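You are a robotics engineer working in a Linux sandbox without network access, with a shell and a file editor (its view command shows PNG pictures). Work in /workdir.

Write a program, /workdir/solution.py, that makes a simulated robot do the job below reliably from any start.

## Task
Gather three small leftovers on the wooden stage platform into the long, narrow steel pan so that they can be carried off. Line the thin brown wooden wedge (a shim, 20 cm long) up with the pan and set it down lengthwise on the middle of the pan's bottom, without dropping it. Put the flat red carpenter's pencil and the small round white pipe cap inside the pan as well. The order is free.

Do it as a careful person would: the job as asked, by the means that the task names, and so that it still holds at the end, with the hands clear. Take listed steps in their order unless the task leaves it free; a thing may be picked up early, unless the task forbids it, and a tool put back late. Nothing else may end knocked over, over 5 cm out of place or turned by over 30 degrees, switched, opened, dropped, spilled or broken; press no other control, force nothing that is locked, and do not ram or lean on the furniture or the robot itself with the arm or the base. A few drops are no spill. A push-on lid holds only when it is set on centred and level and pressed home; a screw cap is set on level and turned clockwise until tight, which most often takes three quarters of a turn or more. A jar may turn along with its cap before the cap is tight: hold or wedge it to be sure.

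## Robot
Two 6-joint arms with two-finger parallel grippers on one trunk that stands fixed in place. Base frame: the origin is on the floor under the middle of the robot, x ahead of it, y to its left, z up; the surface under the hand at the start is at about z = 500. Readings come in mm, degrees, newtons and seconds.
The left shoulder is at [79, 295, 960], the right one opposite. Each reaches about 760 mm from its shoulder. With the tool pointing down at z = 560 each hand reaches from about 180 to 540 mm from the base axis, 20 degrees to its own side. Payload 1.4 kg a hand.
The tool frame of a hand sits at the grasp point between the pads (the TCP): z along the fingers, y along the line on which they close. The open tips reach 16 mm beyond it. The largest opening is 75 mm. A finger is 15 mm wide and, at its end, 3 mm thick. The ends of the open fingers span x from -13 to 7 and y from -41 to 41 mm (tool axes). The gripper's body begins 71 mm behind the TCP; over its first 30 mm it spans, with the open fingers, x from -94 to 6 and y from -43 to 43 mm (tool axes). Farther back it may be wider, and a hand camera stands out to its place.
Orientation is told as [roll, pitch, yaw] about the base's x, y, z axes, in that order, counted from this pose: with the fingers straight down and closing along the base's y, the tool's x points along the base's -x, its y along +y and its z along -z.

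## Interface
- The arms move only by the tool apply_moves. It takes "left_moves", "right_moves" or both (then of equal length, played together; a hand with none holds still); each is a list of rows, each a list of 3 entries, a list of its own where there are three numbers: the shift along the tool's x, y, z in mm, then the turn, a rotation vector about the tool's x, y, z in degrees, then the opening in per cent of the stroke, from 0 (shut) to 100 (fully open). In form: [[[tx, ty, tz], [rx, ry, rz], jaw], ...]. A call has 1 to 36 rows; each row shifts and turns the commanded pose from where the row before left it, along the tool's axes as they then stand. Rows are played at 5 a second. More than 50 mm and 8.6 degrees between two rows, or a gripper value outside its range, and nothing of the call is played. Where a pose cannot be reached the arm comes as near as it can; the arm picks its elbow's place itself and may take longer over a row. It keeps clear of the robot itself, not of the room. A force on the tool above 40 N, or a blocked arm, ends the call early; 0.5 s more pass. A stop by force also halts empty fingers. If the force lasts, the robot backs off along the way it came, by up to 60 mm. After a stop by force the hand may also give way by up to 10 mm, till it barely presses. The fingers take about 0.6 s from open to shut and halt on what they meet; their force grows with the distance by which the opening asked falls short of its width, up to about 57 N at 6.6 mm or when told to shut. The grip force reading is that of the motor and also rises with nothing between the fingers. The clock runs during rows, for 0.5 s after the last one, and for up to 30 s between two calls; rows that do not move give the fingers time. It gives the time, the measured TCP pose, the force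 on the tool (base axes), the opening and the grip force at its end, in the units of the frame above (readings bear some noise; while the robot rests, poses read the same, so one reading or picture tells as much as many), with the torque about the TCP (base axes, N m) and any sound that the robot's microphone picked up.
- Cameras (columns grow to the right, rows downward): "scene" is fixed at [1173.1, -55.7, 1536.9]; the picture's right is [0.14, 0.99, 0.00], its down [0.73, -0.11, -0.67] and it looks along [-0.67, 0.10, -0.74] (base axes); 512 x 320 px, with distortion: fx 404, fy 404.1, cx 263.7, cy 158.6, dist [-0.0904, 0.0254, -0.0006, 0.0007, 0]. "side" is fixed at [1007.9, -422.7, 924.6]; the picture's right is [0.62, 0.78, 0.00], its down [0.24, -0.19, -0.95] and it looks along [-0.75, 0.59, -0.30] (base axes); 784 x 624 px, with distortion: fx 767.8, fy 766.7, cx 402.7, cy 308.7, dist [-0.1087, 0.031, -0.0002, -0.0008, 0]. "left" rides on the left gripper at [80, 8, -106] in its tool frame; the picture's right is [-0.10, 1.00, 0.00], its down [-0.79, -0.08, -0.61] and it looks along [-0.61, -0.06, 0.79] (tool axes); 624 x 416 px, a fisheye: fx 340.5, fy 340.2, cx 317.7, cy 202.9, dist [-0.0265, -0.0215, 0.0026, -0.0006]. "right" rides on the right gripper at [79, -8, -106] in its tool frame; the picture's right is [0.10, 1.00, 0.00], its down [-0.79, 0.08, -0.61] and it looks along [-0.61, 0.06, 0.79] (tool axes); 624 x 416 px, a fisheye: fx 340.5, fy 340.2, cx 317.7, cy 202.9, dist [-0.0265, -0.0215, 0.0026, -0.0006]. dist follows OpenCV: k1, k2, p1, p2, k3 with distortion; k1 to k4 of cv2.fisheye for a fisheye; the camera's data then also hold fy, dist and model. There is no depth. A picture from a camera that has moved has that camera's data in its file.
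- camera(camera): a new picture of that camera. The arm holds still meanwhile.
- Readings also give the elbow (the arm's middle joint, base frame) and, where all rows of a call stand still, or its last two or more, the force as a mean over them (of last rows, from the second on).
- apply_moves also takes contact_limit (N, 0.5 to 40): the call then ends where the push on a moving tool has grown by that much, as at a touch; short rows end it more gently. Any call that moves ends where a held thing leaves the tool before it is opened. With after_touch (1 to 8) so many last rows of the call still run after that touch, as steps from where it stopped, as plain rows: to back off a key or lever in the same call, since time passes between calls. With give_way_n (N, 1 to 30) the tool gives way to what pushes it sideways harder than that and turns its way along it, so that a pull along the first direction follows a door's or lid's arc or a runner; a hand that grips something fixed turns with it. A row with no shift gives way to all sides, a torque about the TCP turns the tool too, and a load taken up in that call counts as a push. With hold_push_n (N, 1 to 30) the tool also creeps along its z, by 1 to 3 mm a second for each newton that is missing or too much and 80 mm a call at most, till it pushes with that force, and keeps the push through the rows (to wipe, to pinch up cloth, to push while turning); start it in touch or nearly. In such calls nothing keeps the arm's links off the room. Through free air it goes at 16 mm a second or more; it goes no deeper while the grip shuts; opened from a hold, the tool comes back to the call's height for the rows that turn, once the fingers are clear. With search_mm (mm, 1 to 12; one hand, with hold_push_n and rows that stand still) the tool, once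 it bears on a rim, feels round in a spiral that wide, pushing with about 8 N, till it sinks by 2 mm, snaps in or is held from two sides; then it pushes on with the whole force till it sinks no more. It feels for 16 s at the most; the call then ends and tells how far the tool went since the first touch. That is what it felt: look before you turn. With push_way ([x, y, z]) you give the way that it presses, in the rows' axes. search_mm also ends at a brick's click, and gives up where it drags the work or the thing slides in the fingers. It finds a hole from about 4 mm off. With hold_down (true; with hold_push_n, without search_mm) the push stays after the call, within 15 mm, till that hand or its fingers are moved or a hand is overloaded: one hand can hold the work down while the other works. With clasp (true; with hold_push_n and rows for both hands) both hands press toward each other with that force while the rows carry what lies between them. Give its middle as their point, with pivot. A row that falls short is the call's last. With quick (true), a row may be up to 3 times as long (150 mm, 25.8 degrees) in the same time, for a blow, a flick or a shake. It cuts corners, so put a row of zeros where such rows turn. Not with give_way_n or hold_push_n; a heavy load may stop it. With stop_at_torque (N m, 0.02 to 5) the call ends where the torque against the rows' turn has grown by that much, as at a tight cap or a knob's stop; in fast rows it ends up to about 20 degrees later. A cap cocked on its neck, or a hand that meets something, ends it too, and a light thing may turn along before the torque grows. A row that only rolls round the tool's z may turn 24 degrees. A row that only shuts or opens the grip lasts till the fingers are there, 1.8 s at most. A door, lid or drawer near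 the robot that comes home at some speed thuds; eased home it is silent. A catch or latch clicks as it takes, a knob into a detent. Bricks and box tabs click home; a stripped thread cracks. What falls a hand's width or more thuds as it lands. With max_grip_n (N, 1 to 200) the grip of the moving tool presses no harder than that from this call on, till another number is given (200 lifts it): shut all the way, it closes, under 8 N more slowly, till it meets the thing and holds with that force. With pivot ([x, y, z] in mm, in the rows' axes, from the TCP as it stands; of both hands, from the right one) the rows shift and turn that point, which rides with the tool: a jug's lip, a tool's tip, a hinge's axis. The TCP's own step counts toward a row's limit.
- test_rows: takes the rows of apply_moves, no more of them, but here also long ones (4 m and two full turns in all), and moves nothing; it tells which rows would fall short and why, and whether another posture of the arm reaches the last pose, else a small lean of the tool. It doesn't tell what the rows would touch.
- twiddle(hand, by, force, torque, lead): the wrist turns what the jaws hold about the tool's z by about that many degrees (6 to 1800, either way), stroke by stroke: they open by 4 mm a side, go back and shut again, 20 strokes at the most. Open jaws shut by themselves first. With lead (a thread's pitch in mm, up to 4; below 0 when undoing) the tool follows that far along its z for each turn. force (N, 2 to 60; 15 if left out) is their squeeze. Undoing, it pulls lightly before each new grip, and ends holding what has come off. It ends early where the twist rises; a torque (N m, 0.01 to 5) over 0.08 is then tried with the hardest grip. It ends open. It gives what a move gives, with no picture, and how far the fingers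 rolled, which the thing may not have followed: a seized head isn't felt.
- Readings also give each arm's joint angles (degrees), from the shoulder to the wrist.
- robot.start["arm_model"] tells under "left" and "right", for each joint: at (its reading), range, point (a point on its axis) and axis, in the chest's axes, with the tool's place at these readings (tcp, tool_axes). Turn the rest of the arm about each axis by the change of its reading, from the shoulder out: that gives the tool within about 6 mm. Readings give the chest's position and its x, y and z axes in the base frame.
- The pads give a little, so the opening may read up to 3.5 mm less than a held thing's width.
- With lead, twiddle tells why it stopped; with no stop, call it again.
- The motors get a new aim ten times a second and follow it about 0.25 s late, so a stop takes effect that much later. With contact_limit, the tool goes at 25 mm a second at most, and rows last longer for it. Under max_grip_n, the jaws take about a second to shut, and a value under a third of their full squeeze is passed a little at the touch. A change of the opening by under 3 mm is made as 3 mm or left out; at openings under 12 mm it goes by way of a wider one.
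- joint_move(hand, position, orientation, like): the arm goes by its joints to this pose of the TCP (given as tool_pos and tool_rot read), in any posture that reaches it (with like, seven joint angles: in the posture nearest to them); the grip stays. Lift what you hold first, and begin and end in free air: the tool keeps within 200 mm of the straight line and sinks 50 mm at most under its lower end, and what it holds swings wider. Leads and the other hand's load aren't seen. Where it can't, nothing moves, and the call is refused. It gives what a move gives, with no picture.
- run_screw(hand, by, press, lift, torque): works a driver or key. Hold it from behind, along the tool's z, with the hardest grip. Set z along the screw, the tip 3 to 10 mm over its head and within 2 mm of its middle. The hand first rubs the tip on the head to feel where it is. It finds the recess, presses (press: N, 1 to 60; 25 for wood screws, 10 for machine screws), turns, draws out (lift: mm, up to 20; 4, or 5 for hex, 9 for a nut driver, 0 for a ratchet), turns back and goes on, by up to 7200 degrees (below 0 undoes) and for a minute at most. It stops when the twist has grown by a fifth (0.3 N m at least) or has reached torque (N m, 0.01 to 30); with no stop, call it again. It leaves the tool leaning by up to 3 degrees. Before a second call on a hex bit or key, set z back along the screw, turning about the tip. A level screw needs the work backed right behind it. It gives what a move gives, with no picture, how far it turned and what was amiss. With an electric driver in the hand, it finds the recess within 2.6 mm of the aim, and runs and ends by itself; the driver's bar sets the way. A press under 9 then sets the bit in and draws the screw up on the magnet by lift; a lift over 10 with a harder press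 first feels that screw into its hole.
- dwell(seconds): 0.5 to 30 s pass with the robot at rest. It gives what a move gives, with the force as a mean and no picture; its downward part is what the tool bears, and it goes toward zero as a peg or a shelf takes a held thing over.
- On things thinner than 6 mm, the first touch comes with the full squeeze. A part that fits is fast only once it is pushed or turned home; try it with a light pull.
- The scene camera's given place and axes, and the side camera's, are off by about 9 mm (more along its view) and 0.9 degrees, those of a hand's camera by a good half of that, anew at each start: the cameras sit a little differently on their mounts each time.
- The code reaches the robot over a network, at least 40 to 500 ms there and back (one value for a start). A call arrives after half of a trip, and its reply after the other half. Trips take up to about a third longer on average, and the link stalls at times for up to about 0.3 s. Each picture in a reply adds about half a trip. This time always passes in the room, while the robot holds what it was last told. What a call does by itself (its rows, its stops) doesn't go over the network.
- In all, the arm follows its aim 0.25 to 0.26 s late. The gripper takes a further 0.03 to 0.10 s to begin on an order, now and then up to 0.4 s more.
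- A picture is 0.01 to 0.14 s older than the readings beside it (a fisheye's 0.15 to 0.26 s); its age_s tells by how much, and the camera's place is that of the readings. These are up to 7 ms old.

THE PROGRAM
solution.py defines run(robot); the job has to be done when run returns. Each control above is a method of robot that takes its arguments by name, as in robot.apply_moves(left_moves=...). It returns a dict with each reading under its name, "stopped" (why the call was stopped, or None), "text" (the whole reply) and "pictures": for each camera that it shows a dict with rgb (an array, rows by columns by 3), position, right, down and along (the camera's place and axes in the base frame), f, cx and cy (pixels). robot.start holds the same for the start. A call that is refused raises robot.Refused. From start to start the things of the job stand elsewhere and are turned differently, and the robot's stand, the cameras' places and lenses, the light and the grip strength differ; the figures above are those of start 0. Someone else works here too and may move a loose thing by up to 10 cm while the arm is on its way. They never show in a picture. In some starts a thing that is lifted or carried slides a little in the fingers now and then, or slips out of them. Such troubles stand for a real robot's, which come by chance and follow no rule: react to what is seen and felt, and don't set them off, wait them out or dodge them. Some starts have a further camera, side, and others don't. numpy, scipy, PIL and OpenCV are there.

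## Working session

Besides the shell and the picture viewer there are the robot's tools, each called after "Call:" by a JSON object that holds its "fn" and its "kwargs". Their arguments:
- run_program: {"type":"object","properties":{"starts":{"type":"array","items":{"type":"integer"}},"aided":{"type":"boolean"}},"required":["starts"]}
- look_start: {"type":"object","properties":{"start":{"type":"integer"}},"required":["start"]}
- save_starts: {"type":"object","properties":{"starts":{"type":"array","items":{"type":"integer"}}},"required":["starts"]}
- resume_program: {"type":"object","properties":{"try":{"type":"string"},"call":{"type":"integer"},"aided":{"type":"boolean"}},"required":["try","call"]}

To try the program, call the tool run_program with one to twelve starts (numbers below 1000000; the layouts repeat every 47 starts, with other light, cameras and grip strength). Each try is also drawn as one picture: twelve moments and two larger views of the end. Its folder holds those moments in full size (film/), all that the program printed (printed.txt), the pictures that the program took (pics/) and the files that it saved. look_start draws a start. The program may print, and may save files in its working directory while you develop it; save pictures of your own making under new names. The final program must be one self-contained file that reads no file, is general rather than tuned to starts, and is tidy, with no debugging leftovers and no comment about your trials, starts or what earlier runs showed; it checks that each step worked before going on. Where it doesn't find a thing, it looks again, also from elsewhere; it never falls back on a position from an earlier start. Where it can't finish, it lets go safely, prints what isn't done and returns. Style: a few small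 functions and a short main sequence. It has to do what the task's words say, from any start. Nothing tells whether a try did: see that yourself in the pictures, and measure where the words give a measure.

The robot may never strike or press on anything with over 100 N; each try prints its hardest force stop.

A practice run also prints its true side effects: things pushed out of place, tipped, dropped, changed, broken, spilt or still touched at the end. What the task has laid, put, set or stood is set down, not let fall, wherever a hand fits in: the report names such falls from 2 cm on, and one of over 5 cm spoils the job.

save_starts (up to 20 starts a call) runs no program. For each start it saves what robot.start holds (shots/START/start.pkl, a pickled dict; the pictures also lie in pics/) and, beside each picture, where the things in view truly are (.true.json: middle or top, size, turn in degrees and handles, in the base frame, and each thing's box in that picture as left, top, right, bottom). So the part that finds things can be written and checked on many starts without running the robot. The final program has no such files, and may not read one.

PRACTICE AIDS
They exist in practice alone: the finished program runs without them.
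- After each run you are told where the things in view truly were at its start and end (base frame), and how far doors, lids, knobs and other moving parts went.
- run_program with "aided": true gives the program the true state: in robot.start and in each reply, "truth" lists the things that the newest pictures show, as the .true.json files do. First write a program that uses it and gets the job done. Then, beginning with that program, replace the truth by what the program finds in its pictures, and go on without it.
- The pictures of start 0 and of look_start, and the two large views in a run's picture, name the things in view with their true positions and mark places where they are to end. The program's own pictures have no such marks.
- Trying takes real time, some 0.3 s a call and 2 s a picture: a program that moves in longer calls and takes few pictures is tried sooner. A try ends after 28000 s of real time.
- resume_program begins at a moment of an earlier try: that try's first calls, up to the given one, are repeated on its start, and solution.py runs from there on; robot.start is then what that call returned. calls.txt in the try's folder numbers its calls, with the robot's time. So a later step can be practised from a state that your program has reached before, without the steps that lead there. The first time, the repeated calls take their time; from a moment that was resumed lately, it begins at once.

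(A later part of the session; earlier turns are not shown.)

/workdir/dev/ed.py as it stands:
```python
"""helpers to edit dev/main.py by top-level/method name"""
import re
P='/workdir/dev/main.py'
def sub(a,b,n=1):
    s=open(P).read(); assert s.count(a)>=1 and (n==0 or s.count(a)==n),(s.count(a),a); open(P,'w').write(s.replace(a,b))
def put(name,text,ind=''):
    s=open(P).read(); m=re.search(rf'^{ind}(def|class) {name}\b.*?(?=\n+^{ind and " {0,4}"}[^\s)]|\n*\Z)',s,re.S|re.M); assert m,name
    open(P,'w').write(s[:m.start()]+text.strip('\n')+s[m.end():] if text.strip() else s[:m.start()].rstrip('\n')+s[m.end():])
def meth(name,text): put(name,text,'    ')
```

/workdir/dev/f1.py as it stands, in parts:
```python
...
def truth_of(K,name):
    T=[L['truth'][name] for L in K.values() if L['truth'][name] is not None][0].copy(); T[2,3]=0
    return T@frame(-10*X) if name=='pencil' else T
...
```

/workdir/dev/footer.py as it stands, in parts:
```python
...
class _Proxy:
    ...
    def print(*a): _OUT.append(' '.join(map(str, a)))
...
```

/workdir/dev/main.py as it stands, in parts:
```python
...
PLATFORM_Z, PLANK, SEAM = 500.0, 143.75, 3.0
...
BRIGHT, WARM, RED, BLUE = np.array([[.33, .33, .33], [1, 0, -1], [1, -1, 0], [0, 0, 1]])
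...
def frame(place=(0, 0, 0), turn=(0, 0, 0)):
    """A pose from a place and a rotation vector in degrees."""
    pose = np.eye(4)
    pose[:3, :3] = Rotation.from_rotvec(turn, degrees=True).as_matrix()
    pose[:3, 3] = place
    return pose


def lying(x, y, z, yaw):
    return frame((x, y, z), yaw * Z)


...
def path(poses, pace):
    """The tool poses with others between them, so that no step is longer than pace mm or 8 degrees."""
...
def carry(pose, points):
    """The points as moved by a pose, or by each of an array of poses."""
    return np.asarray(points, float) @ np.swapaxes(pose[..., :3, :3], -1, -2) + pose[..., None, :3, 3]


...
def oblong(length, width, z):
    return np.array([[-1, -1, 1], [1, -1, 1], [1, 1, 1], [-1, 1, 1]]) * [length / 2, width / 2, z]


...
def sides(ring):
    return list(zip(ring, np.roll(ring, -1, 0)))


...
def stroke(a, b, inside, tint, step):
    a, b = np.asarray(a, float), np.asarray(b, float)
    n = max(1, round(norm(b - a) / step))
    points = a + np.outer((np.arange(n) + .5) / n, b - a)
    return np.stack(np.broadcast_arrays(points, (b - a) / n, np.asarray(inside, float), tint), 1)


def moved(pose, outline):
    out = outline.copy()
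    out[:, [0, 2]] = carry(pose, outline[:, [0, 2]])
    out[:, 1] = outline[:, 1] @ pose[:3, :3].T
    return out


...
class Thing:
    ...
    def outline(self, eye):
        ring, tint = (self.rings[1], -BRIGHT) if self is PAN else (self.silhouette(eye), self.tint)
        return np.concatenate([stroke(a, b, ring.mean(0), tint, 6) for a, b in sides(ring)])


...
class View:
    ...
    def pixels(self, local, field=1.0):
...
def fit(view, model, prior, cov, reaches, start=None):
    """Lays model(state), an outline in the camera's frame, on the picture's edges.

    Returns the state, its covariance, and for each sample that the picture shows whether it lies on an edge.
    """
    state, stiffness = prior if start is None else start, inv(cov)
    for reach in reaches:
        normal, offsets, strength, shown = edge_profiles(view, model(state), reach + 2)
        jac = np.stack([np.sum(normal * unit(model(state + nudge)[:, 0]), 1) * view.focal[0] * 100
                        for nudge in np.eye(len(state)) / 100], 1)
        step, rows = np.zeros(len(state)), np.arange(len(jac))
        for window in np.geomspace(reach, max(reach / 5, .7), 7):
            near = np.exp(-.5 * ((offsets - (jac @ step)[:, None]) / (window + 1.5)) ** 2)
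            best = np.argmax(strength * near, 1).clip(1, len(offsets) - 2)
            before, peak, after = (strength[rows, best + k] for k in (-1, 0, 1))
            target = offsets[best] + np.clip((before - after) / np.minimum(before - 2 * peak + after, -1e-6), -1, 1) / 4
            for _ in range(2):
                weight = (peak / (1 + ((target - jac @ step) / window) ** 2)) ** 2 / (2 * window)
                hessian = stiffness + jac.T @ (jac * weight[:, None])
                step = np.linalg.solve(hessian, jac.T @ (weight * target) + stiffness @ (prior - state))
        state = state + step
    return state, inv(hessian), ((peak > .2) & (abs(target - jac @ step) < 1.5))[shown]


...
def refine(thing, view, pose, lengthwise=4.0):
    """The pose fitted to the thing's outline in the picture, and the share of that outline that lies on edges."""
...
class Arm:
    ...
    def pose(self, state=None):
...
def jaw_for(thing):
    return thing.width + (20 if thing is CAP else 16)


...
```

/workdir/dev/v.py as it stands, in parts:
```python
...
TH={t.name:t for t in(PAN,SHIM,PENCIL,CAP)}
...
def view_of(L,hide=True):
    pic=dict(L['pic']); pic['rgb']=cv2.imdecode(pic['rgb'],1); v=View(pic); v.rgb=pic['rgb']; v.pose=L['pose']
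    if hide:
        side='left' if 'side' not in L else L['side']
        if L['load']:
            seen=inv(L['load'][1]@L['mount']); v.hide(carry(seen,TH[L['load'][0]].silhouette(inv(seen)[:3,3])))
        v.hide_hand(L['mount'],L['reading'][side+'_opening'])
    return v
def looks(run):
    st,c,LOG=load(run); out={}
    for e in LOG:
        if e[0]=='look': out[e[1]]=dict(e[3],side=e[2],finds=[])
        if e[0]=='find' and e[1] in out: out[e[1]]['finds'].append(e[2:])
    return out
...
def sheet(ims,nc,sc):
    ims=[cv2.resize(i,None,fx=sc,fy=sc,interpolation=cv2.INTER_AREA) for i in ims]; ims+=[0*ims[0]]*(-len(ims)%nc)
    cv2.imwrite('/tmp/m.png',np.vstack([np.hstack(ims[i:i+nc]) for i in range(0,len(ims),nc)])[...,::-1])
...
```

```bash
cd /workdir && sed -n 318,336p dev/main.py; cat dev/pb.py; cat tab.py; ls; ls runs/010_start1
```

```text
        state = self.state if state is None else state
        turns = np.subtract(self.reading[f"{self.side}_joint angles"], self.model["at"]) + np.insert(state[:6], 2, 0)
        pose = frame(self.reading["chest position"] - state[6:])
        for turn, axis, point in zip(turns, np.array(self.model["axis"]), np.array(self.model["point"])):
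            pose = pose @ frame(point, turn * axis) @ frame(-point)
        tool = Rotation.from_matrix(np.transpose(self.model["tool_axes"]))
        return pose @ frame(self.model["tcp"], tool.as_rotvec(degrees=True))

    def opening(self):
        return self.reading[f"{self.side}_opening"]

    def has(self, thing):
        return self.jaw == 0 and 3 < self.opening() < thing.width + 6

    def room(self, tools):
        """How far each of these tool poses keeps the hand ahead of the bar across the robot's chest."""
        x, _, z = np.moveaxis(carry(tools, HAND_CORNERS) + self.state[6:], -1, 0)
        return np.min(x - 200 + .8 * np.clip(abs(z - 810) - 45, 0, None), -1)

import pickle,re,sys; sys.path[:0]=['dev']
from main import *
out,model=pickle.load(open('runs/009_start0/probe.pkl','rb'))
R={}
for z,y,tilt,yaw,x0,txt in out:
    m=re.search(r'fall short: row ([\d, ]+) \(row (\d+): ([^;]*); short by ([\d.]+)',txt)
    if not m: R[z,y,tilt,yaw]='  ok '; continue
    rows=[int(r) for r in m[1].split(',')]; n=len(range(x0,150,-10)); k=n
    while k in rows: k-=1
    x=x0-10*k
    why='b' if 'body' in m[3] else m[3][11:12] if 'arm' in m[3] else '?'
    R[z,y,tilt,yaw]=(f'{x:3d}' if k<n else ' ok')+why+('*' if rows[0]==1 else ' ')
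for tilt,yaw in ((0,0),(20,0),(40,0),(0,60),(0,-60),(20,-50),(20,40),(0,-110)):
    print(tilt,yaw)
    for z in (530,580,630,700,770,840): print('  ',z,' '.join(R[z,y,tilt,yaw] for y in (-120,-60,0,60,120,200)))
print({re.search(r'\(row \d+: ([^;]*);',o[-1])[1] for o in out if 'short' in o[-1]})
print(model['left'])
import json,glob,pickle,sys,os
import numpy as np
def truth(s):
    T={}
    for f in glob.glob(f'shots/{s}/pics/*.true.json'):
        for t in json.load(open(f))['things']:
            if 'centre' in t and ('size' in t or t['name'] not in T): T[t['name']]=t
    return T
if __name__=='__main__':
  names=set()
  for s in sorted(map(int,os.listdir('shots'))):
    T=truth(s)
    d=pickle.load(open(f'shots/{s}/start.pkl','rb'))
    o=f"{s:2d} {'S' if 'side' in d['pictures'] else '-'} "
    for n in ['mud pan','cedar shim','carpenter pencil','pipe cap','iced drink cup']:
        t=T.get(n)
        o+= f"| {n[:3]} {t['centre'][0]:4.0f} {t['centre'][1]:4.0f} {t['centre'][2]:3.0f} y{t.get('yaw',0):4.0f} " if t else '| none '
    print(o)
    for n,t in T.items(): names.add((n,str(t.get('size'))))
  for n in sorted(names): print(n)
build.sh
dev
mont.py
pics
runs
shots
solution.py
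start0
tab.py
calls.txt
film
film.png
log.pkl
out.txt
pics
printed.txt
solution.py
```

```bash
cd /workdir && python dev/v.py 3 0.8 13:2,4,8 16:2,4,8 22:2,4,8
```

```text
(no output)
```

View /tmp/m.png

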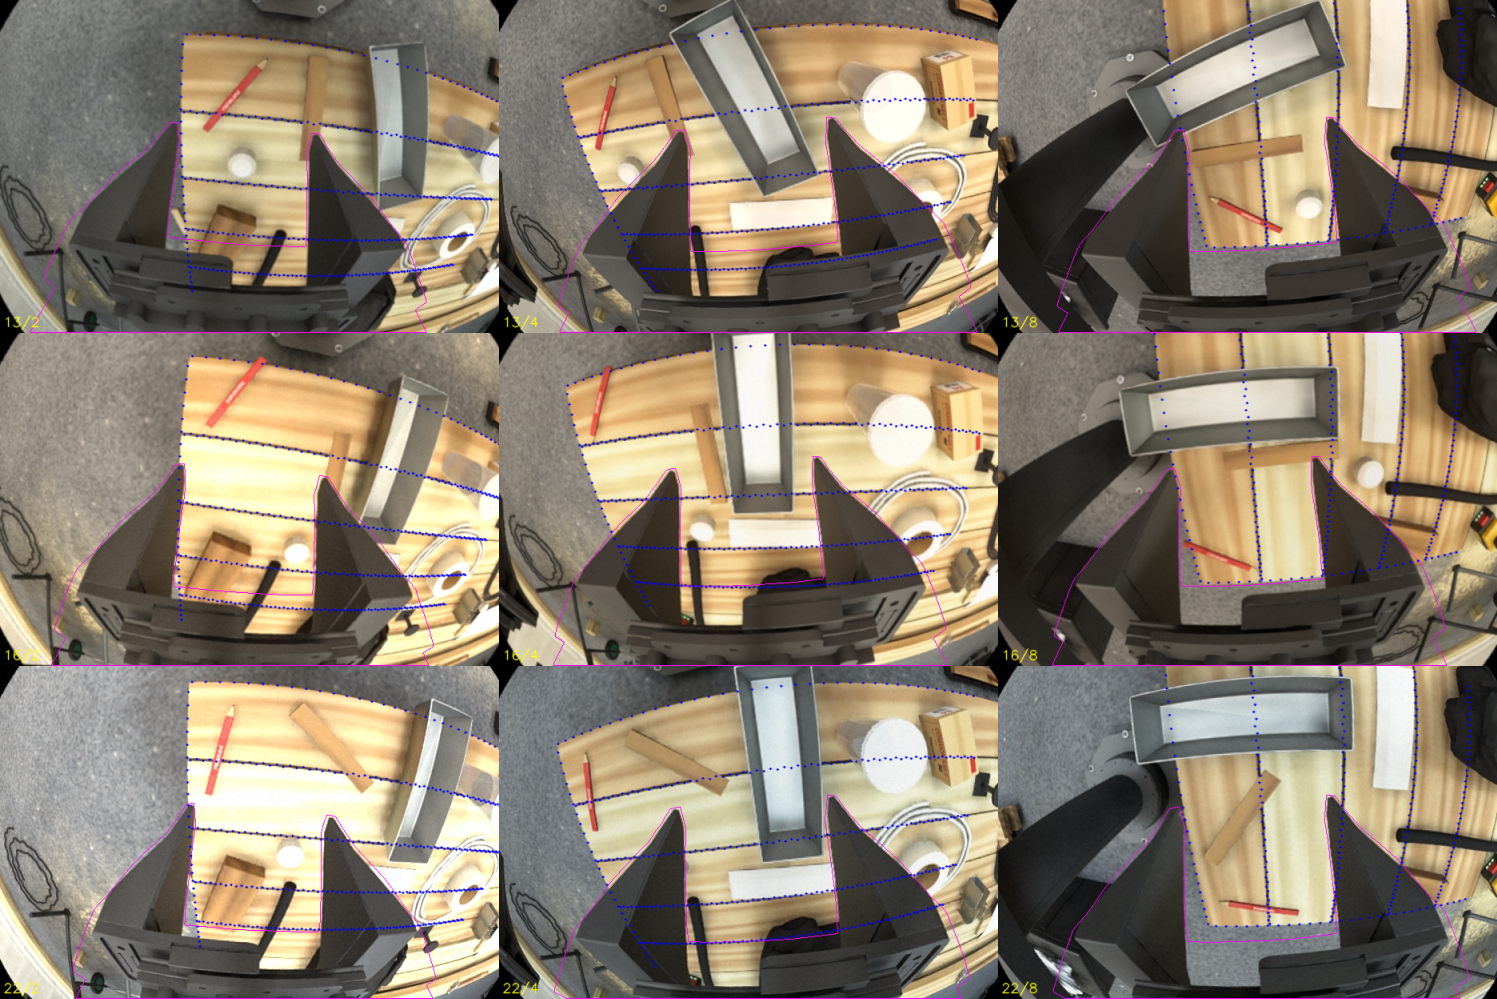

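```bash
cd /workdir && export OMP_NUM_THREADS=1 OPENBLAS_NUM_THREADS=1 && python dev/f1.py "[('pan',v,t,n) for v in ((2,4,8),(4,8),(4,)) for t,n in ((-BRIGHT,.08),(-BRIGHT-WARM/2,.1),(-BRIGHT-WARM,.15))]"
```

```text
pan (2, 4, 8) [-0.3 -0.3 -0.3] 0.08 true 0.37/0.51 false 0.33/0.43 ratio 0.86/1.59 err [3.2 9.2 1. ] [2.2 6.8 0.9]
pan (2, 4, 8) [-0.8 -0.3  0.2] 0.1 true 0.45/0.57 false 0.32/0.37 ratio 1.22/1.84 err [ 3.2 12.   1. ] [2.2 7.6 0.9]
pan (2, 4, 8) [-1.3 -0.3  0.7] 0.15 true 0.47/0.57 false 0.29/0.33 ratio 1.62/1.95 err [ 3.2 12.   1. ] [2.2 6.9 0.9]
pan (4, 8) [-0.3 -0.3 -0.3] 0.08 true 0.59/0.65 false 0.38/0.47 ratio 1.36/1.72 err [2.7 9.2 1. ] [2.  6.6 0.9]
pan (4, 8) [-0.8 -0.3  0.2] 0.1 true 0.62/0.68 false 0.38/0.41 ratio 1.61/1.86 err [2.8 9.2 1. ] [2.1 6.2 0.9]
pan (4, 8) [-1.3 -0.3  0.7] 0.15 true 0.60/0.67 false 0.35/0.38 ratio 1.81/2.00 err [2.8 9.2 1. ] [2.1 5.9 0.9]
pan (4,) [-0.3 -0.3 -0.3] 0.08 true 0.49/0.62 false 0.39/0.44 ratio 1.13/1.62 err [5.9 9.2 1. ] [2.9 5.7 0.9]
pan (4,) [-0.8 -0.3  0.2] 0.1 true 0.51/0.68 false 0.40/0.44 ratio 1.16/1.69 err [5.9 9.2 1. ] [2.9 5.7 0.9]
pan (4,) [-1.3 -0.3  0.7] 0.15 true 0.50/0.67 false 0.38/0.42 ratio 1.28/1.70 err [5.9 8.  1. ] [3.  5.2 0.9]
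```

```bash
cd /workdir && export OMP_NUM_THREADS=1 OPENBLAS_NUM_THREADS=1 && cat > dev/f2.py <<'E'
import sys; sys.path[:0]=['dev']
from f1 import *
def one(r):
    K=looks(r); o=[]
    for name in ('pan','shim','pencil'):
        th=TH[name]; T=truth_of(K,name)
        for n in (2,4,8):
            v=view_of(K[n]); P,sh=refine(th,v,T); P,sh=refine(th,v,P)
            o.append(np.r_[P[:2,3]-T[:2,3],sh])
    return o
if __name__=='__main__':
    runs=sorted(glob.glob('runs/012_*'))
    with Pool(2) as p: R=np.array(p.map(one,runs))
    for r,x in zip(runs,R): print(r[-2:],' | '.join(f'{a:5.1f}{b:5.1f} {c:.1f}' for a,b,c in x))
    print('md',' | '.join(f'{a:5.1f}{b:5.1f} {c:.1f}' for a,b,c in np.median(R,0)))
E
python dev/f2.py
```

```text
13   0.6  3.7 0.7 |  -0.2  5.9 1.0 |  -0.9  3.8 0.8 |  -2.2  2.4 1.0 |  -2.8  3.8 1.0 |  -1.1  2.5 1.0 |  -1.9  1.5 1.0 |  -1.4  0.6 1.0 |  -3.5 -0.2 1.0
14   0.1  4.4 0.7 |   0.0  2.7 1.0 |  -0.6  0.4 0.9 |  -1.2  1.3 1.0 |   0.4 -1.3 0.9 |  -0.6 -1.6 0.9 |   0.2 -0.7 1.0 |  -0.7 -1.1 1.0 |  -1.1 -1.5 1.0
15  -1.1  5.1 0.7 |  -1.1  7.8 1.0 |  -1.4 10.0 1.0 |   0.6  3.7 0.9 |   1.3  4.5 0.9 |  -0.4  7.4 1.0 |  -0.8 -1.0 1.0 |   1.1 -0.2 1.0 |  -1.2  1.3 1.0
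16  -0.8  3.1 0.6 |  -0.2  6.5 1.0 |  -0.0  5.0 1.0 |  -1.7  2.9 1.0 |   2.8  4.9 0.9 |   2.2  3.4 0.9 |  -0.5 -0.2 1.0 |  -1.9 -0.8 1.0 |  -3.3 -5.6 1.0
17  -0.3  4.3 0.6 |  -0.2  7.1 0.9 |  -0.1  7.0 1.0 |   1.4  2.5 0.9 |   2.2  4.1 0.9 |   1.2  3.9 0.9 |  -0.3 -0.1 1.0 |  -1.2  1.3 1.0 |  -1.2  2.0 0.7
18   0.2  5.8 0.7 |  -0.2  4.2 1.0 |  -0.6  5.0 1.0 |  -3.8  2.7 0.9 |  -1.3  2.9 1.0 |  -1.1  4.7 1.0 |   1.1  2.4 1.0 |   1.6 -0.8 1.0 |   1.2 -0.0 1.0
19  -0.2  3.7 0.6 |  -0.0  5.9 1.0 |  -0.1  7.5 1.0 |  -2.3  3.0 0.9 |  -3.1  4.7 1.0 |  -1.5  7.6 1.0 |   0.5  1.3 1.0 |  -1.2  1.0 1.0 |  -0.3  4.8 1.0
20  -0.0  4.5 0.7 |  -0.0  6.6 1.0 |  -0.7  4.6 0.8 |   1.3  2.3 1.0 |  -1.3  3.7 1.0 |   0.3  2.9 1.0 |  -2.1  0.6 1.0 |  -2.4 -0.7 1.0 |  -1.9 -0.3 1.0
21  -0.1  2.9 0.7 |   0.3  4.5 1.0 |  -0.0  4.8 1.0 |  -3.7  0.9 0.9 |  -3.0  1.5 0.9 |  -0.5  2.5 1.0 |  -0.8 -0.9 1.0 |  -1.1 -1.2 1.0 |  -2.3 -1.8 1.0
22  -1.0  4.1 0.7 |  -1.0  6.3 0.9 |  -1.2  5.6 1.0 |  -2.3  1.6 0.9 |  -1.6  3.4 1.0 |  -1.2  4.2 0.9 |  -1.8  0.5 1.0 |  -2.0 -0.8 1.0 |  -2.6 -1.2 1.0
23  -0.3  4.6 0.6 |  -0.7  4.9 1.0 |  -1.4  3.2 0.8 |  -1.1  3.0 1.0 |   0.0  0.7 1.0 |  -0.8  1.4 1.0 |  -0.3 -0.3 1.0 |  -0.5 -1.5 1.0 |  -1.1 -1.7 1.0
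24   0.2  3.9 0.7 |   0.0  6.4 1.0 |  -0.0  5.4 1.0 |  -1.9  3.9 1.0 |   1.1  5.1 0.9 |  -0.7  8.1 0.8 |   0.6  0.9 1.0 |   0.2 -0.5 1.0 |  -1.4 -1.4 1.0
md  -0.1  4.2 0.7 |  -0.2  6.1 1.0 |  -0.6  5.0 1.0 |  -1.8  2.6 1.0 |  -0.6  3.7 0.9 |  -0.6  3.6 1.0 |  -0.4  0.2 1.0 |  -1.2 -0.7 1.0 |  -1.3 -0.8 1.0
```

```bash
cd /workdir && export OMP_NUM_THREADS=1 OPENBLAS_NUM_THREADS=1 && cat > dev/f3.py <<'E'
import sys; sys.path[:0]=['dev']
from f1 import *
# camera pose from the things alone (truth), then measure every platform line
def one(r):
    K=looks(r); o=[]
    for n in (2,4,8,10,12):
        v=view_of(K[n]); parts=[]
        for name in ('pan','shim','pencil','cap'):
            th=TH[name]; T=truth_of(K,name); parts.append(moved(T,th.outline((inv(T)@v.pose)[:3,3])))
            if name=='pan':
                ring=oblong(272,67,4); parts.append(moved(T,np.concatenate([stroke(a,b,ring.mean(0),BRIGHT,6) for a,b in sides(ring)])))
        th=np.concatenate(parts)
        lines=[stroke((0,0,0),700*X,Y,BRIGHT,12),stroke((0,0,0),900*Y,X,BRIGHT,12)]
        for far in PLANK*np.arange(1,5):
            lines.append(np.r_[stroke((far-SEAM,0,0),(far-SEAM,900,0),(far-SEAM-1,0,0),BRIGHT,12),stroke((far,0,0),(far,900,0),(far+1,0,0),BRIGHT,12)])
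        def model(s):
            P=inv(v.pose@frame(s[:3],s[3:6])); L=[moved(frame(s[6+i]*(Y if i==0 else X)),l) for i,l in enumerate(lines)]
            return moved(P,np.concatenate([th,*L]))
        s,c,h=fit(v,model,np.zeros(12),np.diag([20]*3+[3]*3+[10]*6)**2,(16,8,4,4))
        o.append(np.r_[s[6:],(v.pose@frame(s[:3],s[3:6]))[:3,3]-v.pose[:3,3]])
    return o
if __name__=='__main__':
    runs=sorted(glob.glob('runs/012_*'))
    with Pool(2) as p: R=np.array(p.map(one,runs))
    print(np.median(R,0)); print(R.std(0))
E
python dev/f3.py
```

```text
[[  0.    1.9   0.1  -0.7  -0.8  -2.2  -1.9  -0.7  -5.8]
 [ -0.2   1.8   0.7   1.3   2.5  -0.   -4.   -9.4  -4.2]
 [  2.4   1.4   0.4   0.4   0.5  -0.6  -0.9 -13.9   0.1]
 [ -1.    2.7   0.6  -0.6  -0.8  -1.3  -2.9  -0.3  -4.6]
 [  0.9   4.1   0.5   0.4   0.9   1.   -1.1 -12.1  -1.2]]
[[ 1.   0.8  0.7  0.9  1.6  1.5  3.   1.4  1.4]
 [ 0.9  0.8  0.5  1.   2.9 11.4  5.   2.9  2. ]
 [ 2.2  0.7  0.4  2.3  1.1  2.6  2.4  3.7  0.8]
 [ 1.   4.8  0.9  0.8  1.5  2.8  4.2  1.1  2.3]
 [ 1.1  1.8  0.8  0.6  0.7  1.3  1.8  2.3  1.2]]
```

```bash
cd /workdir && export OMP_NUM_THREADS=1 OPENBLAS_NUM_THREADS=1 && cat > dev/f4.py <<'E'
import sys; sys.path[:0]=['dev']
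from f1 import *
def plat(near,pitch,tint=BRIGHT):
    lines=[stroke((0,0,0),700*X,Y,tint,12),stroke((near,0,0),(near,900,0),(10,0,0),tint,12)]
    for far in PLANK+pitch*np.arange(4):
        lines.append(np.r_[stroke((far-SEAM,0,0),(far-SEAM,900,0),(far-SEAM-1,0,0),BRIGHT,12),stroke((far,0,0),(far,900,0),(far+1,0,0),BRIGHT,12)])
    return np.concatenate(lines)
def one(a):
    r,near,pitch=a; K=looks(r); o=[]; M=plat(near,pitch)
    for n in (2,4,8):
        v=view_of(K[n]); s,c,h=fit(v,lambda s:moved(inv(v.pose@frame(s[:3],s[3:6])),M),np.zeros(6),np.diag([20]*3+[3]*3)**2,(8,4,4))
        v.pose=v.pose@frame(s[:3],s[3:6])
        for name in ('pan','shim','pencil','cap'):
            th=TH[name]; T=truth_of(K,name); P,sh=refine(th,v,T); P,sh=refine(th,v,P); o.append(P[:2,3]-T[:2,3])
    return np.reshape(o,(3,8))
if __name__=='__main__':
    runs=sorted(glob.glob('runs/012_*'))
    with Pool(2) as p:
        for near,pitch in ((0,143.75),(1.5,143.75),(3,143.75),(1.5,143)):
            R=np.array(p.map(one,[(r,near,pitch) for r in runs])); print(near,pitch); print(np.c_[np.median(R,0),R.std(0)])
E
python dev/f4.py
```

```text
0 143.75
[[ 0.2  4.9 -1.7  2.7 -0.1  0.4  2.5  2.1  0.5  0.8  1.8  1.   1.1  1.   0.9  1.1]
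 [ 0.1  6.8 -0.3  3.9 -1.2 -0.3  1.5  0.7  0.4  0.9  2.2  1.3  1.3  0.7  1.1  1.4]
 [-0.2  3.1 -0.6  1.3 -1.2 -1.9  0.7  0.   0.4  1.8  0.9  2.   1.6  1.6  1.3  1.6]]
1.5 143.75
[[ 0.9  0.2 -1.   0.7 -0.1 -0.1  1.6  0.8  0.8  0.8  0.8  0.7  0.8  0.8  0.8  0.8]
 [ 0.8  3.4 -1.   1.7 -0.6 -0.7  1.1 -0.   1.1  1.2  1.6  1.   1.   0.5  0.8  1. ]
 [-0.   1.7 -0.4  1.2 -1.1 -1.6  0.6 -0.   0.7  1.   0.8  1.4  1.4  1.   1.   0.9]]
3 143.75
[[ 1.5 -4.2 -0.2 -1.6  0.4 -0.7  1.1 -0.5  1.5  0.9  0.7  0.6  0.7  0.7  0.7  0.6]
 [ 1.7  0.  -0.   0.1  0.2 -1.   0.6 -0.7  2.2  1.5  1.   0.7  0.8  0.4  0.5  0.7]
 [-1.3  1.5 -0.3  1.4 -0.7 -0.7  0.5  0.   1.2  1.8  0.8  1.9  1.2  1.7  0.8  1.5]]
1.5 143
[[ 1.4 -0.1 -1.   0.5 -0.1 -0.1  1.1  0.6  1.   0.6  0.8  0.7  0.8  0.7  0.6  0.7]
 [ 1.   2.9 -1.   1.8 -0.5 -0.8  0.9  0.2  1.4  1.1  1.5  1.   0.9  0.6  0.6  0.9]
 [-1.1  0.4 -0.6  0.2 -1.1 -2.   0.3 -0.2  1.   1.3  0.7  1.4  1.4  1.2  0.8  1. ]]
```

```bash
cd /workdir && grep -h -A1 "find cap" runs/010_start*/out.txt | head -0; for s in 1 2 3 5 6 8 9 10 11; do echo "== $s"; grep -E "PLAN cap|follow cap|pick: |jaw 0" runs/010_start$s/out.txt | grep -A2 "PLAN cap" | cut -c1-110 | head -6; done
```

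```text
== 1
PLAN cap right tool [250.9 116.4  29.1   0.  -30.   15. ] grip [-4.   0.  29.1] via [ 60. 240.   0.]
  [56] follow cap d [ 0.8 -0.9] -0.1 sh 0.94 err [-0.8  2.1] 0.0
  [63] jaw 0 -> 50.8 22.9N at [250.8 113.   24.5   0.1 -29.6  14.8] F [-1.1, -0.3, 1.9]
PLAN cap left tool [ 55.8 242.5  29.5   0.  -15.    0. ] grip [-7.1  0.  29.5] via None
  [80] follow cap d [-1.  -0.1] 0.1 sh 1.00 err [ 0.1 -0.7] 0.0
  [84] jaw 0 -> 50.8 21.4N at [ 55.4 243.3  27.    0.  -15.    0. ] F [-3.2, 2.2, 2.8]
== 2
PLAN cap left tool [287.1 298.9  27.6   0.  -45.    0. ] grip [-5.7  0.  27.6] via [ 60. 160.   0.]
  [111] follow cap d [-0.2  0.8] 0.0 sh 0.62 err [-14.8   6.5] 0.0
  [116] jaw 0 -> 50.6 21.1N at [289.7 306.2  26.2  -0.4 -45.    0.4] F [-4.4, 2.1, 4.3]
PLAN cap left tool [ 57.7 148.7  29.5   0.  -15.  -60. ] grip [-7.1  0.  29.5] via None
  [133] follow cap d [-1.8 -2.2] 0.2 sh 0.68 err [-9.1 -1.1] 0.0
  [137] jaw 0 -> 51.2 20.6N at [ 56.5 155.8  29.4  -0.1 -15.4 -59.7] F [-0.4, 2.2, 2.7]
== 3
PLAN cap right tool [286.7 161.7  29.5   0.  -20.   15. ] grip [-2.7  0.  29.5] via [ 60. 160.   0.]
  [34] follow cap d [ 0.1 -0.5] 0.1 sh 0.65 err [ 1.3 -2.9] 0.0
  [38] jaw 0 -> 50.5 21.6N at [292.9 163.5  30.9   0.1 -20.8  15.1] F [-0.8, -0.5, 2.0]
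PLAN cap left tool [  65.5  165.3   29.5    0.   -15.  -120. ] grip [-7.1  0.  29.5] via None
  [54] follow cap d [ 0.5 -0.4] 0.0 sh 0.79 err [0.2 2.6] 0.0
  [58] jaw 0 -> 51.1 21.1N at [  63.8  165.    31.2    0.3  -14.8 -119.8] F [-0.2, 1.0, 2.4]
== 5
PLAN cap left tool [341.3 218.4  27.6  -0.  -45.  -30. ] grip [-10.7   0.   27.6] via [60. 80.  0.]
  [37] follow cap d [-1.1  0.6] -0.1 sh 0.58 err [-5.2  0.5] 0.0
  [42] jaw 0 -> 50.8 23.6N at [341.9 222.1  25.3   0.2 -45.4 -30.1] F [-2.4, 0.9, 2.7]
PLAN cap left tool [  67.7   82.1   29.5    0.   -20.  -120.1] grip [-2.7  0.  29.5] via None
  [61] follow cap d [-0.4  0.2] 0.0 sh 0.59 err [-0.2 -1. ] 0.0
  [67] jaw 0 -> 50.8 23.4N at [  67.6   80.7   28.     0.8  -20.1 -120.3] F [-0.9, 2.0, 2.3]
== 6
PLAN cap right tool [287.1 131.7  27.6   0.  -45.   30. ] grip [-5.7  0.  27.6] via [60. 80.  0.]
pick: the cap is not where it was
PLAN cap right tool [285.4 137.7  27.6   0.  -45.   30. ] grip [-5.7  0.  27.6] via [60. 80.  0.]
pick: the cap is not where it was
PLAN cap right tool [286.  137.1  27.6   0.  -45.   30. ] grip [-5.7  0.  27.6] via [60. 80.  0.]
pick: the cap is not where it was
== 8
PLAN cap right tool [263.9  44.7  28.7   0.  -35.   -0. ] grip [-4.6  0.  28.7] via [ 60. 160.   0.]
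pick: the cap is not where it was
PLAN cap right tool [265.   43.6  29.1  -0.  -30.   15. ] grip [-4.   0.  29.1] via [ 60. 160.   0.]
  [44] follow cap d [ 0.8 -1.9] -0.2 sh 0.72 err [-2.8  1.6] 0.0
  [48] jaw 0 -> 50.8 22.0N at [267.   44.2  29.    0.2 -29.9  15.1] F [-0.7, -1.0, 1.5]
PLAN cap left tool [ 68.  164.5  29.5   0.  -20.  -75. ] grip [-2.7  0.  29.5] via None
== 9
PLAN cap right tool [216.8 132.5  28.7   0.    0.  105. ] grip [ 0.   0.  28.7] via [ 60. 200.   0.]
  [36] follow cap d [ 0.1 -0.5] 0.0 sh 0.65 err [-1.3 -2.2] 0.0
  [40] jaw 0 -> 51.1 21.3N at [216.9 135.6  26.4   0.1   0.2 105. ] F [-3.7, -2.4, 3.1]
PLAN cap left tool [  61.5  202.6   29.5    0.   -15.  -135.1] grip [-2.1  0.  29.5] via None
  [57] follow cap d [0.4 1. ] 0.0 sh 0.65 err [1.1 1.8] 0.0
  [61] jaw 0 -> 50.7 21.7N at [  61.5  201.4   29.6    0.4  -15.  -135.1] F [-2.5, 2.4, 4.0]
== 10
PLAN cap left tool [168.7 148.   29.3  -0.  -25.  -45. ] grip [-3.4  0.  29.3] via None
  [65] follow cap d [0.5 0.2] 0.1 sh 0.56 err [-0.5 -1.4] 0.0
  [72] jaw 0 -> 50.8 22.4N at [170.9 148.8  26.9   0.1 -24.4 -44.7] F [-6.5, 5.1, 4.7]
== 11
PLAN cap left tool [219.6 170.   27.6   0.  -45.  -30. ] grip [-10.7   0.   27.6] via None
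pick: the cap is not where it was
PLAN cap left tool [219.3 169.8  27.6   0.  -45.  -30. ] grip [-10.7   0.   27.6] via None
pick: the cap is not where it was
PLAN cap left tool [219.6 169.1  27.6  -0.  -45.  -30. ] grip [-10.7   0.   27.6] via None
pick: the cap is not where it was
```

```bash
cd /workdir && cat > dev/g1.py <<'E'
import sys; sys.path[:0]=['dev']
from v import *
def close_looks(name,lo=0,hi=200):
    out=[]
    for r in sorted(glob.glob('runs/010_*')):
        K=looks(r)
        for n,L in K.items():
            T=L['truth'][name]
            if T is None or L['load']: continue
            tool=L['pose']@inv(L['mount']); d=norm(tool[:2,3]-T[:2,3])
            if lo<tool[2,3]<hi and d<(35 if tool[2,3]<90 else 160) and abs(L['reading'][L['side']+'_opening']-jaw_for(TH[name]))<3: out.append((r,n,L))
    return out
if __name__=='__main__':
    ims=[]
    for r,n,L in close_looks('cap',0,90)[::2][:12]+close_looks('cap',90,200)[::4][:6]:
        v=view_of(L); u=np.int32(v.pixels(carry(inv(v.pose),[L['truth']['cap'][:3,3]]))[0]); o=cv2.copyMakeBorder(v.rgb,120,120,120,120,0)[u[1]:u[1]+240,u[0]:u[0]+240].copy()
        cv2.putText(o,f'{r[14:]}/{n}',(4,14),0,.5,(255,255,0)); ims.append(o)
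    sheet(ims,6,1)
E
python dev/g1.py
```

```text
(no output)
```

View /tmp/m.png

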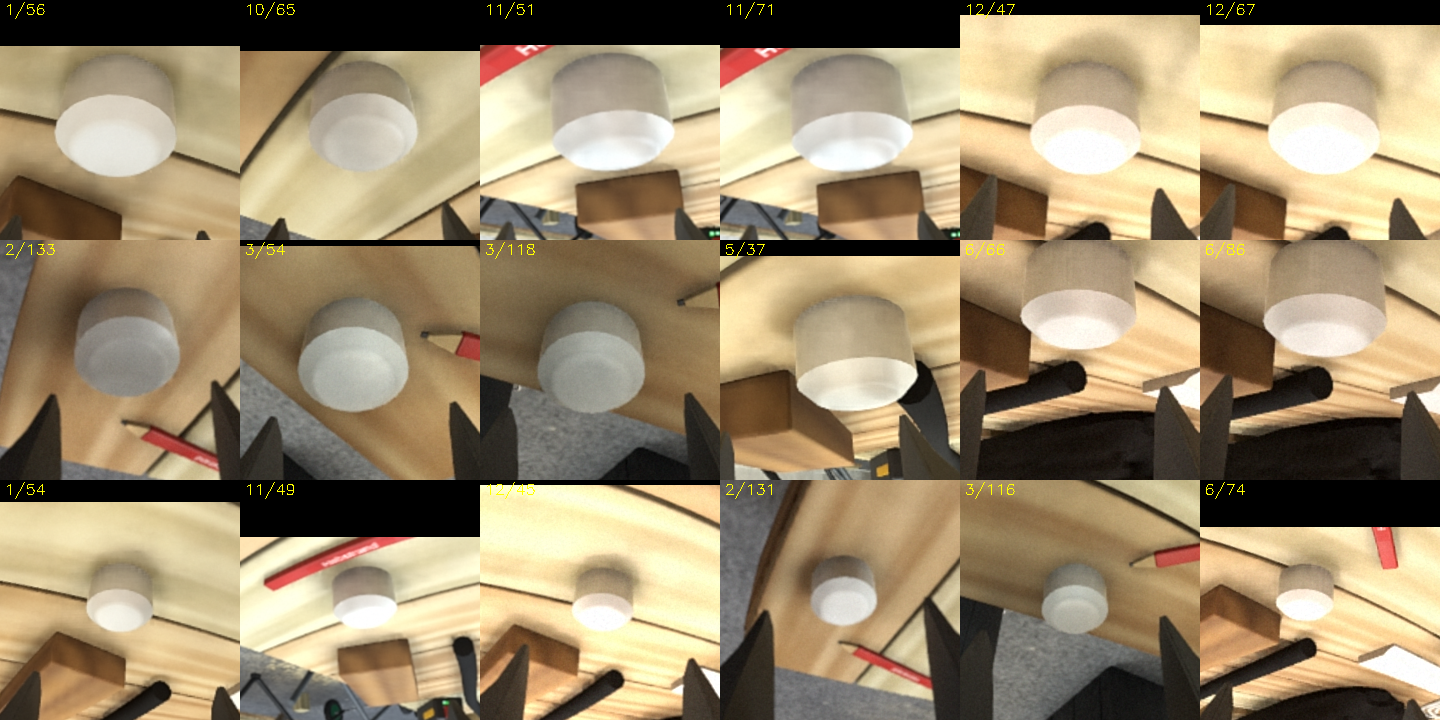

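```bash
cd /workdir && export OMP_NUM_THREADS=1 OPENBLAS_NUM_THREADS=1 && cat > dev/g2.py <<'E'
import sys; sys.path[:0]=['dev']
from g1 import *
from multiprocessing import Pool
np.set_printoptions(precision=2,suppress=True,linewidth=250)
def ref(th,view,pose,tint,top,reaches,sd):
    seen=inv(view.pose)@pose; eye=inv(seen)[:3,3]; C=np.concatenate(th.rings[top:])
    sh=(C[:,:2]-eye[:2])/np.maximum(eye[2]-C[:,2:],1); ring=C[cv2.convexHull(np.float32(sh),returnPoints=False)[:,0]]
    outline=np.concatenate([stroke(a,b,ring.mean(0),tint,6) for a,b in sides(ring)])
    (x,y,yaw),_,hits=fit(view,lambda s:moved(seen@lying(s[0],s[1],0,s[2]),outline),np.zeros(3),np.diag(sd)**2,reaches)
    return pose@lying(x,y,0,yaw),hits.sum()/max(len(hits),len(outline)/3)
def one(a):
    L,name,tint,top,reaches,sd=a; th=TH[name]; v=view_of(L); rng=np.random.default_rng(0); T=L['truth'][name].copy(); T[2,3]=0
    if name=='pencil': T=T@frame(-10*X)
    P,s0=max((ref(th,v,T@frame(d),tint,top,reaches,sd) for d in ((0,0,0),(10,0,0),(-10,0,0),(0,8,0),(0,-8,0))),key=lambda r:r[1]); ok=[]; bad=[]
    for k in range(6):
        Q,s=ref(th,v,P@lying(*rng.uniform(-12,12,2),0,rng.uniform(-3,3)),tint,top,reaches,sd); e=(inv(P)@Q)[:2,3]
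        ok.append(s>s0-.1 and abs(e[1])<1.5)
    for k in range(10):
        a=rng.uniform(0,6.3); r=rng.uniform(30,100); Q,s=ref(th,v,P@lying(r*np.cos(a),r*np.sin(a),0,0),tint,top,reaches,sd); e=(inv(P)@Q)[:2,3]
        if abs(e[1])>4 or (name=='cap' and abs(e[0])>4): bad.append(s)
    return s0,np.mean(ok),max(bad,default=0),*(inv(T)@P)[:2,3]
if __name__=='__main__':
  C={}
  with Pool(2) as p:
    for name,tint,top,reaches,sd in eval(sys.argv[1]):
      for lo,hi in ((0,90),(90,200)):
        if (name,lo) not in C: C[name,lo]=close_looks(name,lo,hi)
        R=np.array(p.map(one,[(L,name,np.array(tint),top,reaches,sd) for r,n,L in C[name,lo]])); w=R[:,0].argsort()[:3]
        print(name,np.array(tint),top,reaches,sd,hi,len(R),'share',R[w,0],f'{np.median(R[:,0]):.2f}',[C[name,lo][i][0][14:]+'/'+str(C[name,lo][i][1]) for i in w],f'capt {R[:,1].mean():.2f} false',np.sort(R[:,2])[-2:],'err',np.median(R[:,3:],0))
E
python dev/g2.py "[('cap',t,1,(32,16,8,4),(6,6,1)) for t in (-WARM,BLUE,BLUE-WARM,BLUE-WARM/2,BLUE*2-WARM*2)]"
```

```text
cap [-1. -0.  1.] 1 (32, 16, 8, 4) (6, 6, 1) 90 30 share [0.5  0.5  0.54] 0.60 ['8/75', '3/118', '11/71'] capt 0.57 false [0.57 0.65] err [-0.11 -0.56]
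cap [-1. -0.  1.] 1 (32, 16, 8, 4) (6, 6, 1) 200 29 share [0.58 0.58 0.62] 0.83 ['2/131', '9/55', '5/59'] capt 0.42 false [0.52 0.67] err [0.92 0.52]
cap [0. 0. 1.] 1 (32, 16, 8, 4) (6, 6, 1) 90 30 share [0.58 0.6  0.6 ] 0.67 ['2/133', '12/47', '12/57'] capt 0.54 false [0.78 0.78] err [-0.55 -0.87]
cap [0. 0. 1.] 1 (32, 16, 8, 4) (6, 6, 1) 200 29 share [0.67 0.75 0.76] 1.00 ['2/131', '11/39', '12/55'] capt 0.60 false [0.76 0.83] err [0.56 0.19]
cap [-1.  0.  2.] 1 (32, 16, 8, 4) (6, 6, 1) 90 30 share [0.52 0.62 0.64] 0.74 ['6/86', '8/65', '12/57'] capt 0.60 false [0.78 0.82] err [-0.87 -0.86]
cap [-1.  0.  2.] 1 (32, 16, 8, 4) (6, 6, 1) 200 29 share [0.67 0.79 0.84] 1.00 ['2/131', '11/69', '12/55'] capt 0.61 false [0.84 0.88] err [0.62 0.12]
cap [-0.5  0.   1.5] 1 (32, 16, 8, 4) (6, 6, 1) 90 30 share [0.58 0.61 0.62] 0.70 ['11/61', '6/96', '8/75'] capt 0.57 false [0.74 0.83] err [-0.9 -0.7]
cap [-0.5  0.   1.5] 1 (32, 16, 8, 4) (6, 6, 1) 200 29 share [0.75 0.75 0.79] 1.00 ['11/39', '2/131', '11/69'] capt 0.62 false [0.83 0.84] err [0.54 0.43]
cap [-2.  0.  4.] 1 (32, 16, 8, 4) (6, 6, 1) 90 30 share [0.61 0.7  0.71] 0.85 ['6/76', '6/86', '2/133'] capt 0.63 false [0.88 0.9 ] err [-0.91 -0.53]
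cap [-2.  0.  4.] 1 (32, 16, 8, 4) (6, 6, 1) 200 29 share [0.88 0.92 1.  ] 1.00 ['12/55', '2/109', '1/54'] capt 0.87 false [0.96 1.  ] err [0.66 0.41]
```

```bash
cd /workdir && export OMP_NUM_THREADS=1 OPENBLAS_NUM_THREADS=1 && cp dev/main.py dev/main_v1.py && python - <<'E'
import sys; sys.path.insert(0,'dev')
from ed import *
sub("return state, inv(hessian), ((peak > .2) & (abs(target - jac @ step) < 1.5))[shown]","return state, inv(hessian), (peak * (abs(target - jac @ step) < 1.5))[shown]")
E
cat > dev/g2.py <<'E'
import sys; sys.path[:0]=['dev']
from g1 import *
from multiprocessing import Pool
np.set_printoptions(precision=2,suppress=True,linewidth=250)
def ref(th,view,pose,tint,top,reaches,sd):
    seen=inv(view.pose)@pose; eye=inv(seen)[:3,3]; C=np.concatenate(th.rings[top:])
    sh=(C[:,:2]-eye[:2])/np.maximum(eye[2]-C[:,2:],1); ring=C[cv2.convexHull(np.float32(sh),returnPoints=False)[:,0]]
    outline=np.concatenate([stroke(a,b,ring.mean(0),tint,6) for a,b in sides(ring)]); cov=np.diag(sd)**2
    starts=[np.zeros(3),*np.random.default_rng(0).multivariate_normal(np.zeros(3),cov,8)]
    (x,y,yaw),_,hits=max((fit(view,lambda s:moved(seen@lying(s[0],s[1],0,s[2]),outline),np.zeros(3),cov,reaches,s0) for s0 in starts),key=lambda r:r[2].sum()-.3*r[0]@inv(cov)@r[0])
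    return pose@lying(x,y,0,yaw),hits.sum()/max(len(hits),len(outline)/3)
def one(a):
    L,name,tint,top,reaches,sd=a; th=TH[name]; v=view_of(L); rng=np.random.default_rng(0); T=L['truth'][name].copy(); T[2,3]=0
    if name=='pencil': T=T@frame(-10*X)
    P,s0=ref(th,v,T,tint,top,reaches,sd); ok=[]; bad=[]
    for k in range(3):
        Q,s=ref(th,v,P@lying(*rng.uniform(-12,12,2),0,rng.uniform(-3,3)),tint,top,reaches,sd); e=(inv(P)@Q)[:2,3]
        ok.append(s>s0-.1 and abs(e[1])<1.5)
    for k in range(4):
        a=rng.uniform(0,6.3); r=rng.uniform(30,100); Q,s=ref(th,v,P@lying(r*np.cos(a),r*np.sin(a),0,0),tint,top,reaches,sd); e=(inv(P)@Q)[:2,3]
        if abs(e[1])>4 or (name=='cap' and abs(e[0])>4): bad.append(s)
    return s0,np.mean(ok),max(bad,default=0),*(inv(T)@P)[:2,3]
if __name__=='__main__':
  C={}
  with Pool(2) as p:
    for name,tint,top,reaches,sd in eval(sys.argv[1]):
      for lo,hi in ((0,90),(90,200)):
        if (name,lo) not in C: C[name,lo]=close_looks(name,lo,hi)
        R=np.array(p.map(one,[(L,name,np.array(tint),top,reaches,sd) for r,n,L in C[name,lo]])); w=R[:,0].argsort()[:4]
        print(name,np.array(tint),top,hi,len(R),'share',R[w,0],f'{np.median(R[:,0]):.2f}',*[C[name,lo][i][0][14:]+'/'+str(C[name,lo][i][1]) for i in w],f'capt {R[:,1].mean():.2f} false',np.sort(R[:,2])[-3:],'err',np.median(R[:,3:],0))
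E
time python dev/g2.py "[('cap',t,1,(20,8,4),(8,8,1)) for t in (-WARM,BLUE-WARM,BLUE-2*WARM)]"
```

```text
cap [-1. -0.  1.] 1 90 30 share [0.31 0.31 0.32 0.32] 0.38 6/76 4/125 3/118 11/71 capt 0.81 false [0.3  0.31 0.46] err [-0.6  -0.47]
cap [-1. -0.  1.] 1 200 29 share [0.33 0.38 0.4  0.41] 0.48 3/116 11/39 11/69 2/131 capt 0.89 false [0.28 0.29 0.5 ] err [-0.22  0.65]
cap [-1.  0.  2.] 1 90 30 share [0.44 0.47 0.5  0.5 ] 0.55 6/86 11/61 11/51 6/96 capt 0.88 false [0.49 0.6  0.62] err [-0.64 -0.67]
cap [-1.  0.  2.] 1 200 29 share [0.61 0.62 0.64 0.65] 0.77 11/69 12/55 6/94 11/39 capt 0.89 false [0.51 0.54 0.68] err [0.67 0.37]
cap [-2.  0.  3.] 1 90 30 share [0.49 0.53 0.55 0.55] 0.64 6/86 11/61 6/76 6/96 capt 0.84 false [0.53 0.62 0.63] err [-0.55 -0.61]
cap [-2.  0.  3.] 1 200 29 share [0.67 0.69 0.71 0.73] 0.85 2/131 12/55 11/69 2/109 capt 0.90 false [0.56 0.59 0.73] err [0.58 0.34]
real	0m38.430s
user	1m1.304s
sys	0m0.682s
```

```bash
cd /workdir && export OMP_NUM_THREADS=1 OPENBLAS_NUM_THREADS=1 && python - <<'E'
import sys; sys.path.insert(0,'dev')
from ed import *
sub("(abs(target - jac @ step) < 1.5))[shown]","(abs(target - jac @ step) < 2 * window))[shown]")
E
sed -i 's/abs(e\[1\])<1.5)/abs(e[1])<(3 if name=="cap" else 1.5))/' dev/g2.py
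time python dev/g2.py "[('cap',t,1,(24,12,8),(8,8,1)) for t in (-WARM,BLUE-WARM,BLUE/2-WARM)]+[('shim',t,k,(24,12,8),(8,8,2)) for t in (WARM,WARM-BRIGHT) for k in (0,1)]+[('pencil',t,k,(24,12,8),(8,8,2)) for t in (RED/2,) for k in (0,1)]"
```

```text
cap [-1. -0.  1.] 1 90 30 share [0.36 0.42 0.43 0.43] 0.49 3/118 2/111 6/86 6/96 capt 0.92 false [0.35 0.39 0.52] err [-0.73 -0.38]
cap [-1. -0.  1.] 1 200 29 share [0.46 0.49 0.51 0.52] 0.60 3/116 2/131 2/109 11/69 capt 0.99 false [0.36 0.4  0.55] err [0.14 0.38]
cap [-1.  0.  2.] 1 90 30 share [0.62 0.66 0.67 0.69] 0.75 2/111 6/76 6/86 6/96 capt 0.93 false [0.62 0.63 0.64] err [-0.92 -0.62]
cap [-1.  0.  2.] 1 200 29 share [0.7  0.72 0.73 0.74] 0.82 2/109 11/69 12/55 11/59 capt 1.00 false [0.61 0.71 0.74] err [0.57 0.19]
cap [-1.   0.   1.5] 1 90 30 share [0.56 0.57 0.57 0.61] 0.67 6/96 6/86 2/111 8/65 capt 0.87 false [0.53 0.54 0.59] err [-0.98 -0.73]
cap [-1.   0.   1.5] 1 200 29 share [0.64 0.65 0.67 0.67] 0.75 2/109 11/69 12/55 11/59 capt 1.00 false [0.58 0.63 0.69] err [0.37 0.4 ]
shim [ 1.  0. -1.] 0 90 21 share [0.47 0.53 0.6  0.63] 0.67 2/9 8/9 4/9 10/19 capt 1.00 false [0.34 0.35 0.4 ] err [ 3.07 -0.  ]
shim [ 1.  0. -1.] 0 200 29 share [0.43 0.43 0.43 0.44] 0.64 11/15 11/31 11/23 11/7 capt 0.99 false [0.4  0.41 0.5 ] err [ 0.49 -1.15]
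shim [ 1.  0. -1.] 1 90 21 share [0.47 0.53 0.6  0.63] 0.67 2/9 8/9 4/9 10/19 capt 1.00 false [0.32 0.32 0.41] err [ 3.07 -0.  ]
shim [ 1.  0. -1.] 1 200 29 share [0.43 0.43 0.43 0.44] 0.64 11/31 11/23 11/15 11/7 capt 0.99 false [0.4  0.4  0.51] err [ 1.34 -1.13]
shim [ 0.67 -0.33 -1.33] 0 90 21 share [0.55 0.62 0.7  0.7 ] 0.74 2/9 8/9 10/19 6/27 capt 0.98 false [0.55 0.55 0.57] err [2.97 0.14]
shim [ 0.67 -0.33 -1.33] 0 200 29 share [0.52 0.52 0.52 0.54] 0.74 11/31 11/15 11/23 11/7 capt 1.00 false [0.78 0.78 0.79] err [ 0.9  -1.07]
shim [ 0.67 -0.33 -1.33] 1 90 21 share [0.55 0.62 0.7  0.7 ] 0.74 2/9 8/9 10/19 6/27 capt 0.98 false [0.55 0.56 0.56] err [2.97 0.14]
shim [ 0.67 -0.33 -1.33] 1 200 29 share [0.51 0.52 0.52 0.54] 0.73 11/31 11/23 11/15 11/7 capt 1.00 false [0.78 0.78 0.78] err [ 1.69 -1.08]
pencil [ 0.5 -0.5  0. ] 0 90 18 share [0.68 0.7  0.71 0.73] 0.75 2/181 6/127 9/90 10/92 capt 1.00 false [0.25 0.25 0.27] err [-0.57 -0.8 ]
pencil [ 0.5 -0.5  0. ] 0 200 18 share [0.7  0.7  0.71 0.72] 0.73 9/88 2/179 1/127 6/125 capt 1.00 false [0.15 0.17 0.2 ] err [-1.05 -1.05]
pencil [ 0.5 -0.5  0. ] 1 90 18 share [0.69 0.7  0.71 0.73] 0.75 2/181 6/127 9/90 10/92 capt 0.98 false [0.25 0.26 0.27] err [-0.25 -0.78]
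pencil [ 0.5 -0.5  0. ] 1 200 18 share [0.68 0.7  0.71 0.72] 0.73 2/179 9/88 1/127 6/125 capt 1.00 false [0.14 0.15 0.21] err [-0.79 -1.05]
real	2m43.278s
user	3m59.558s
sys	0m1.689s
```

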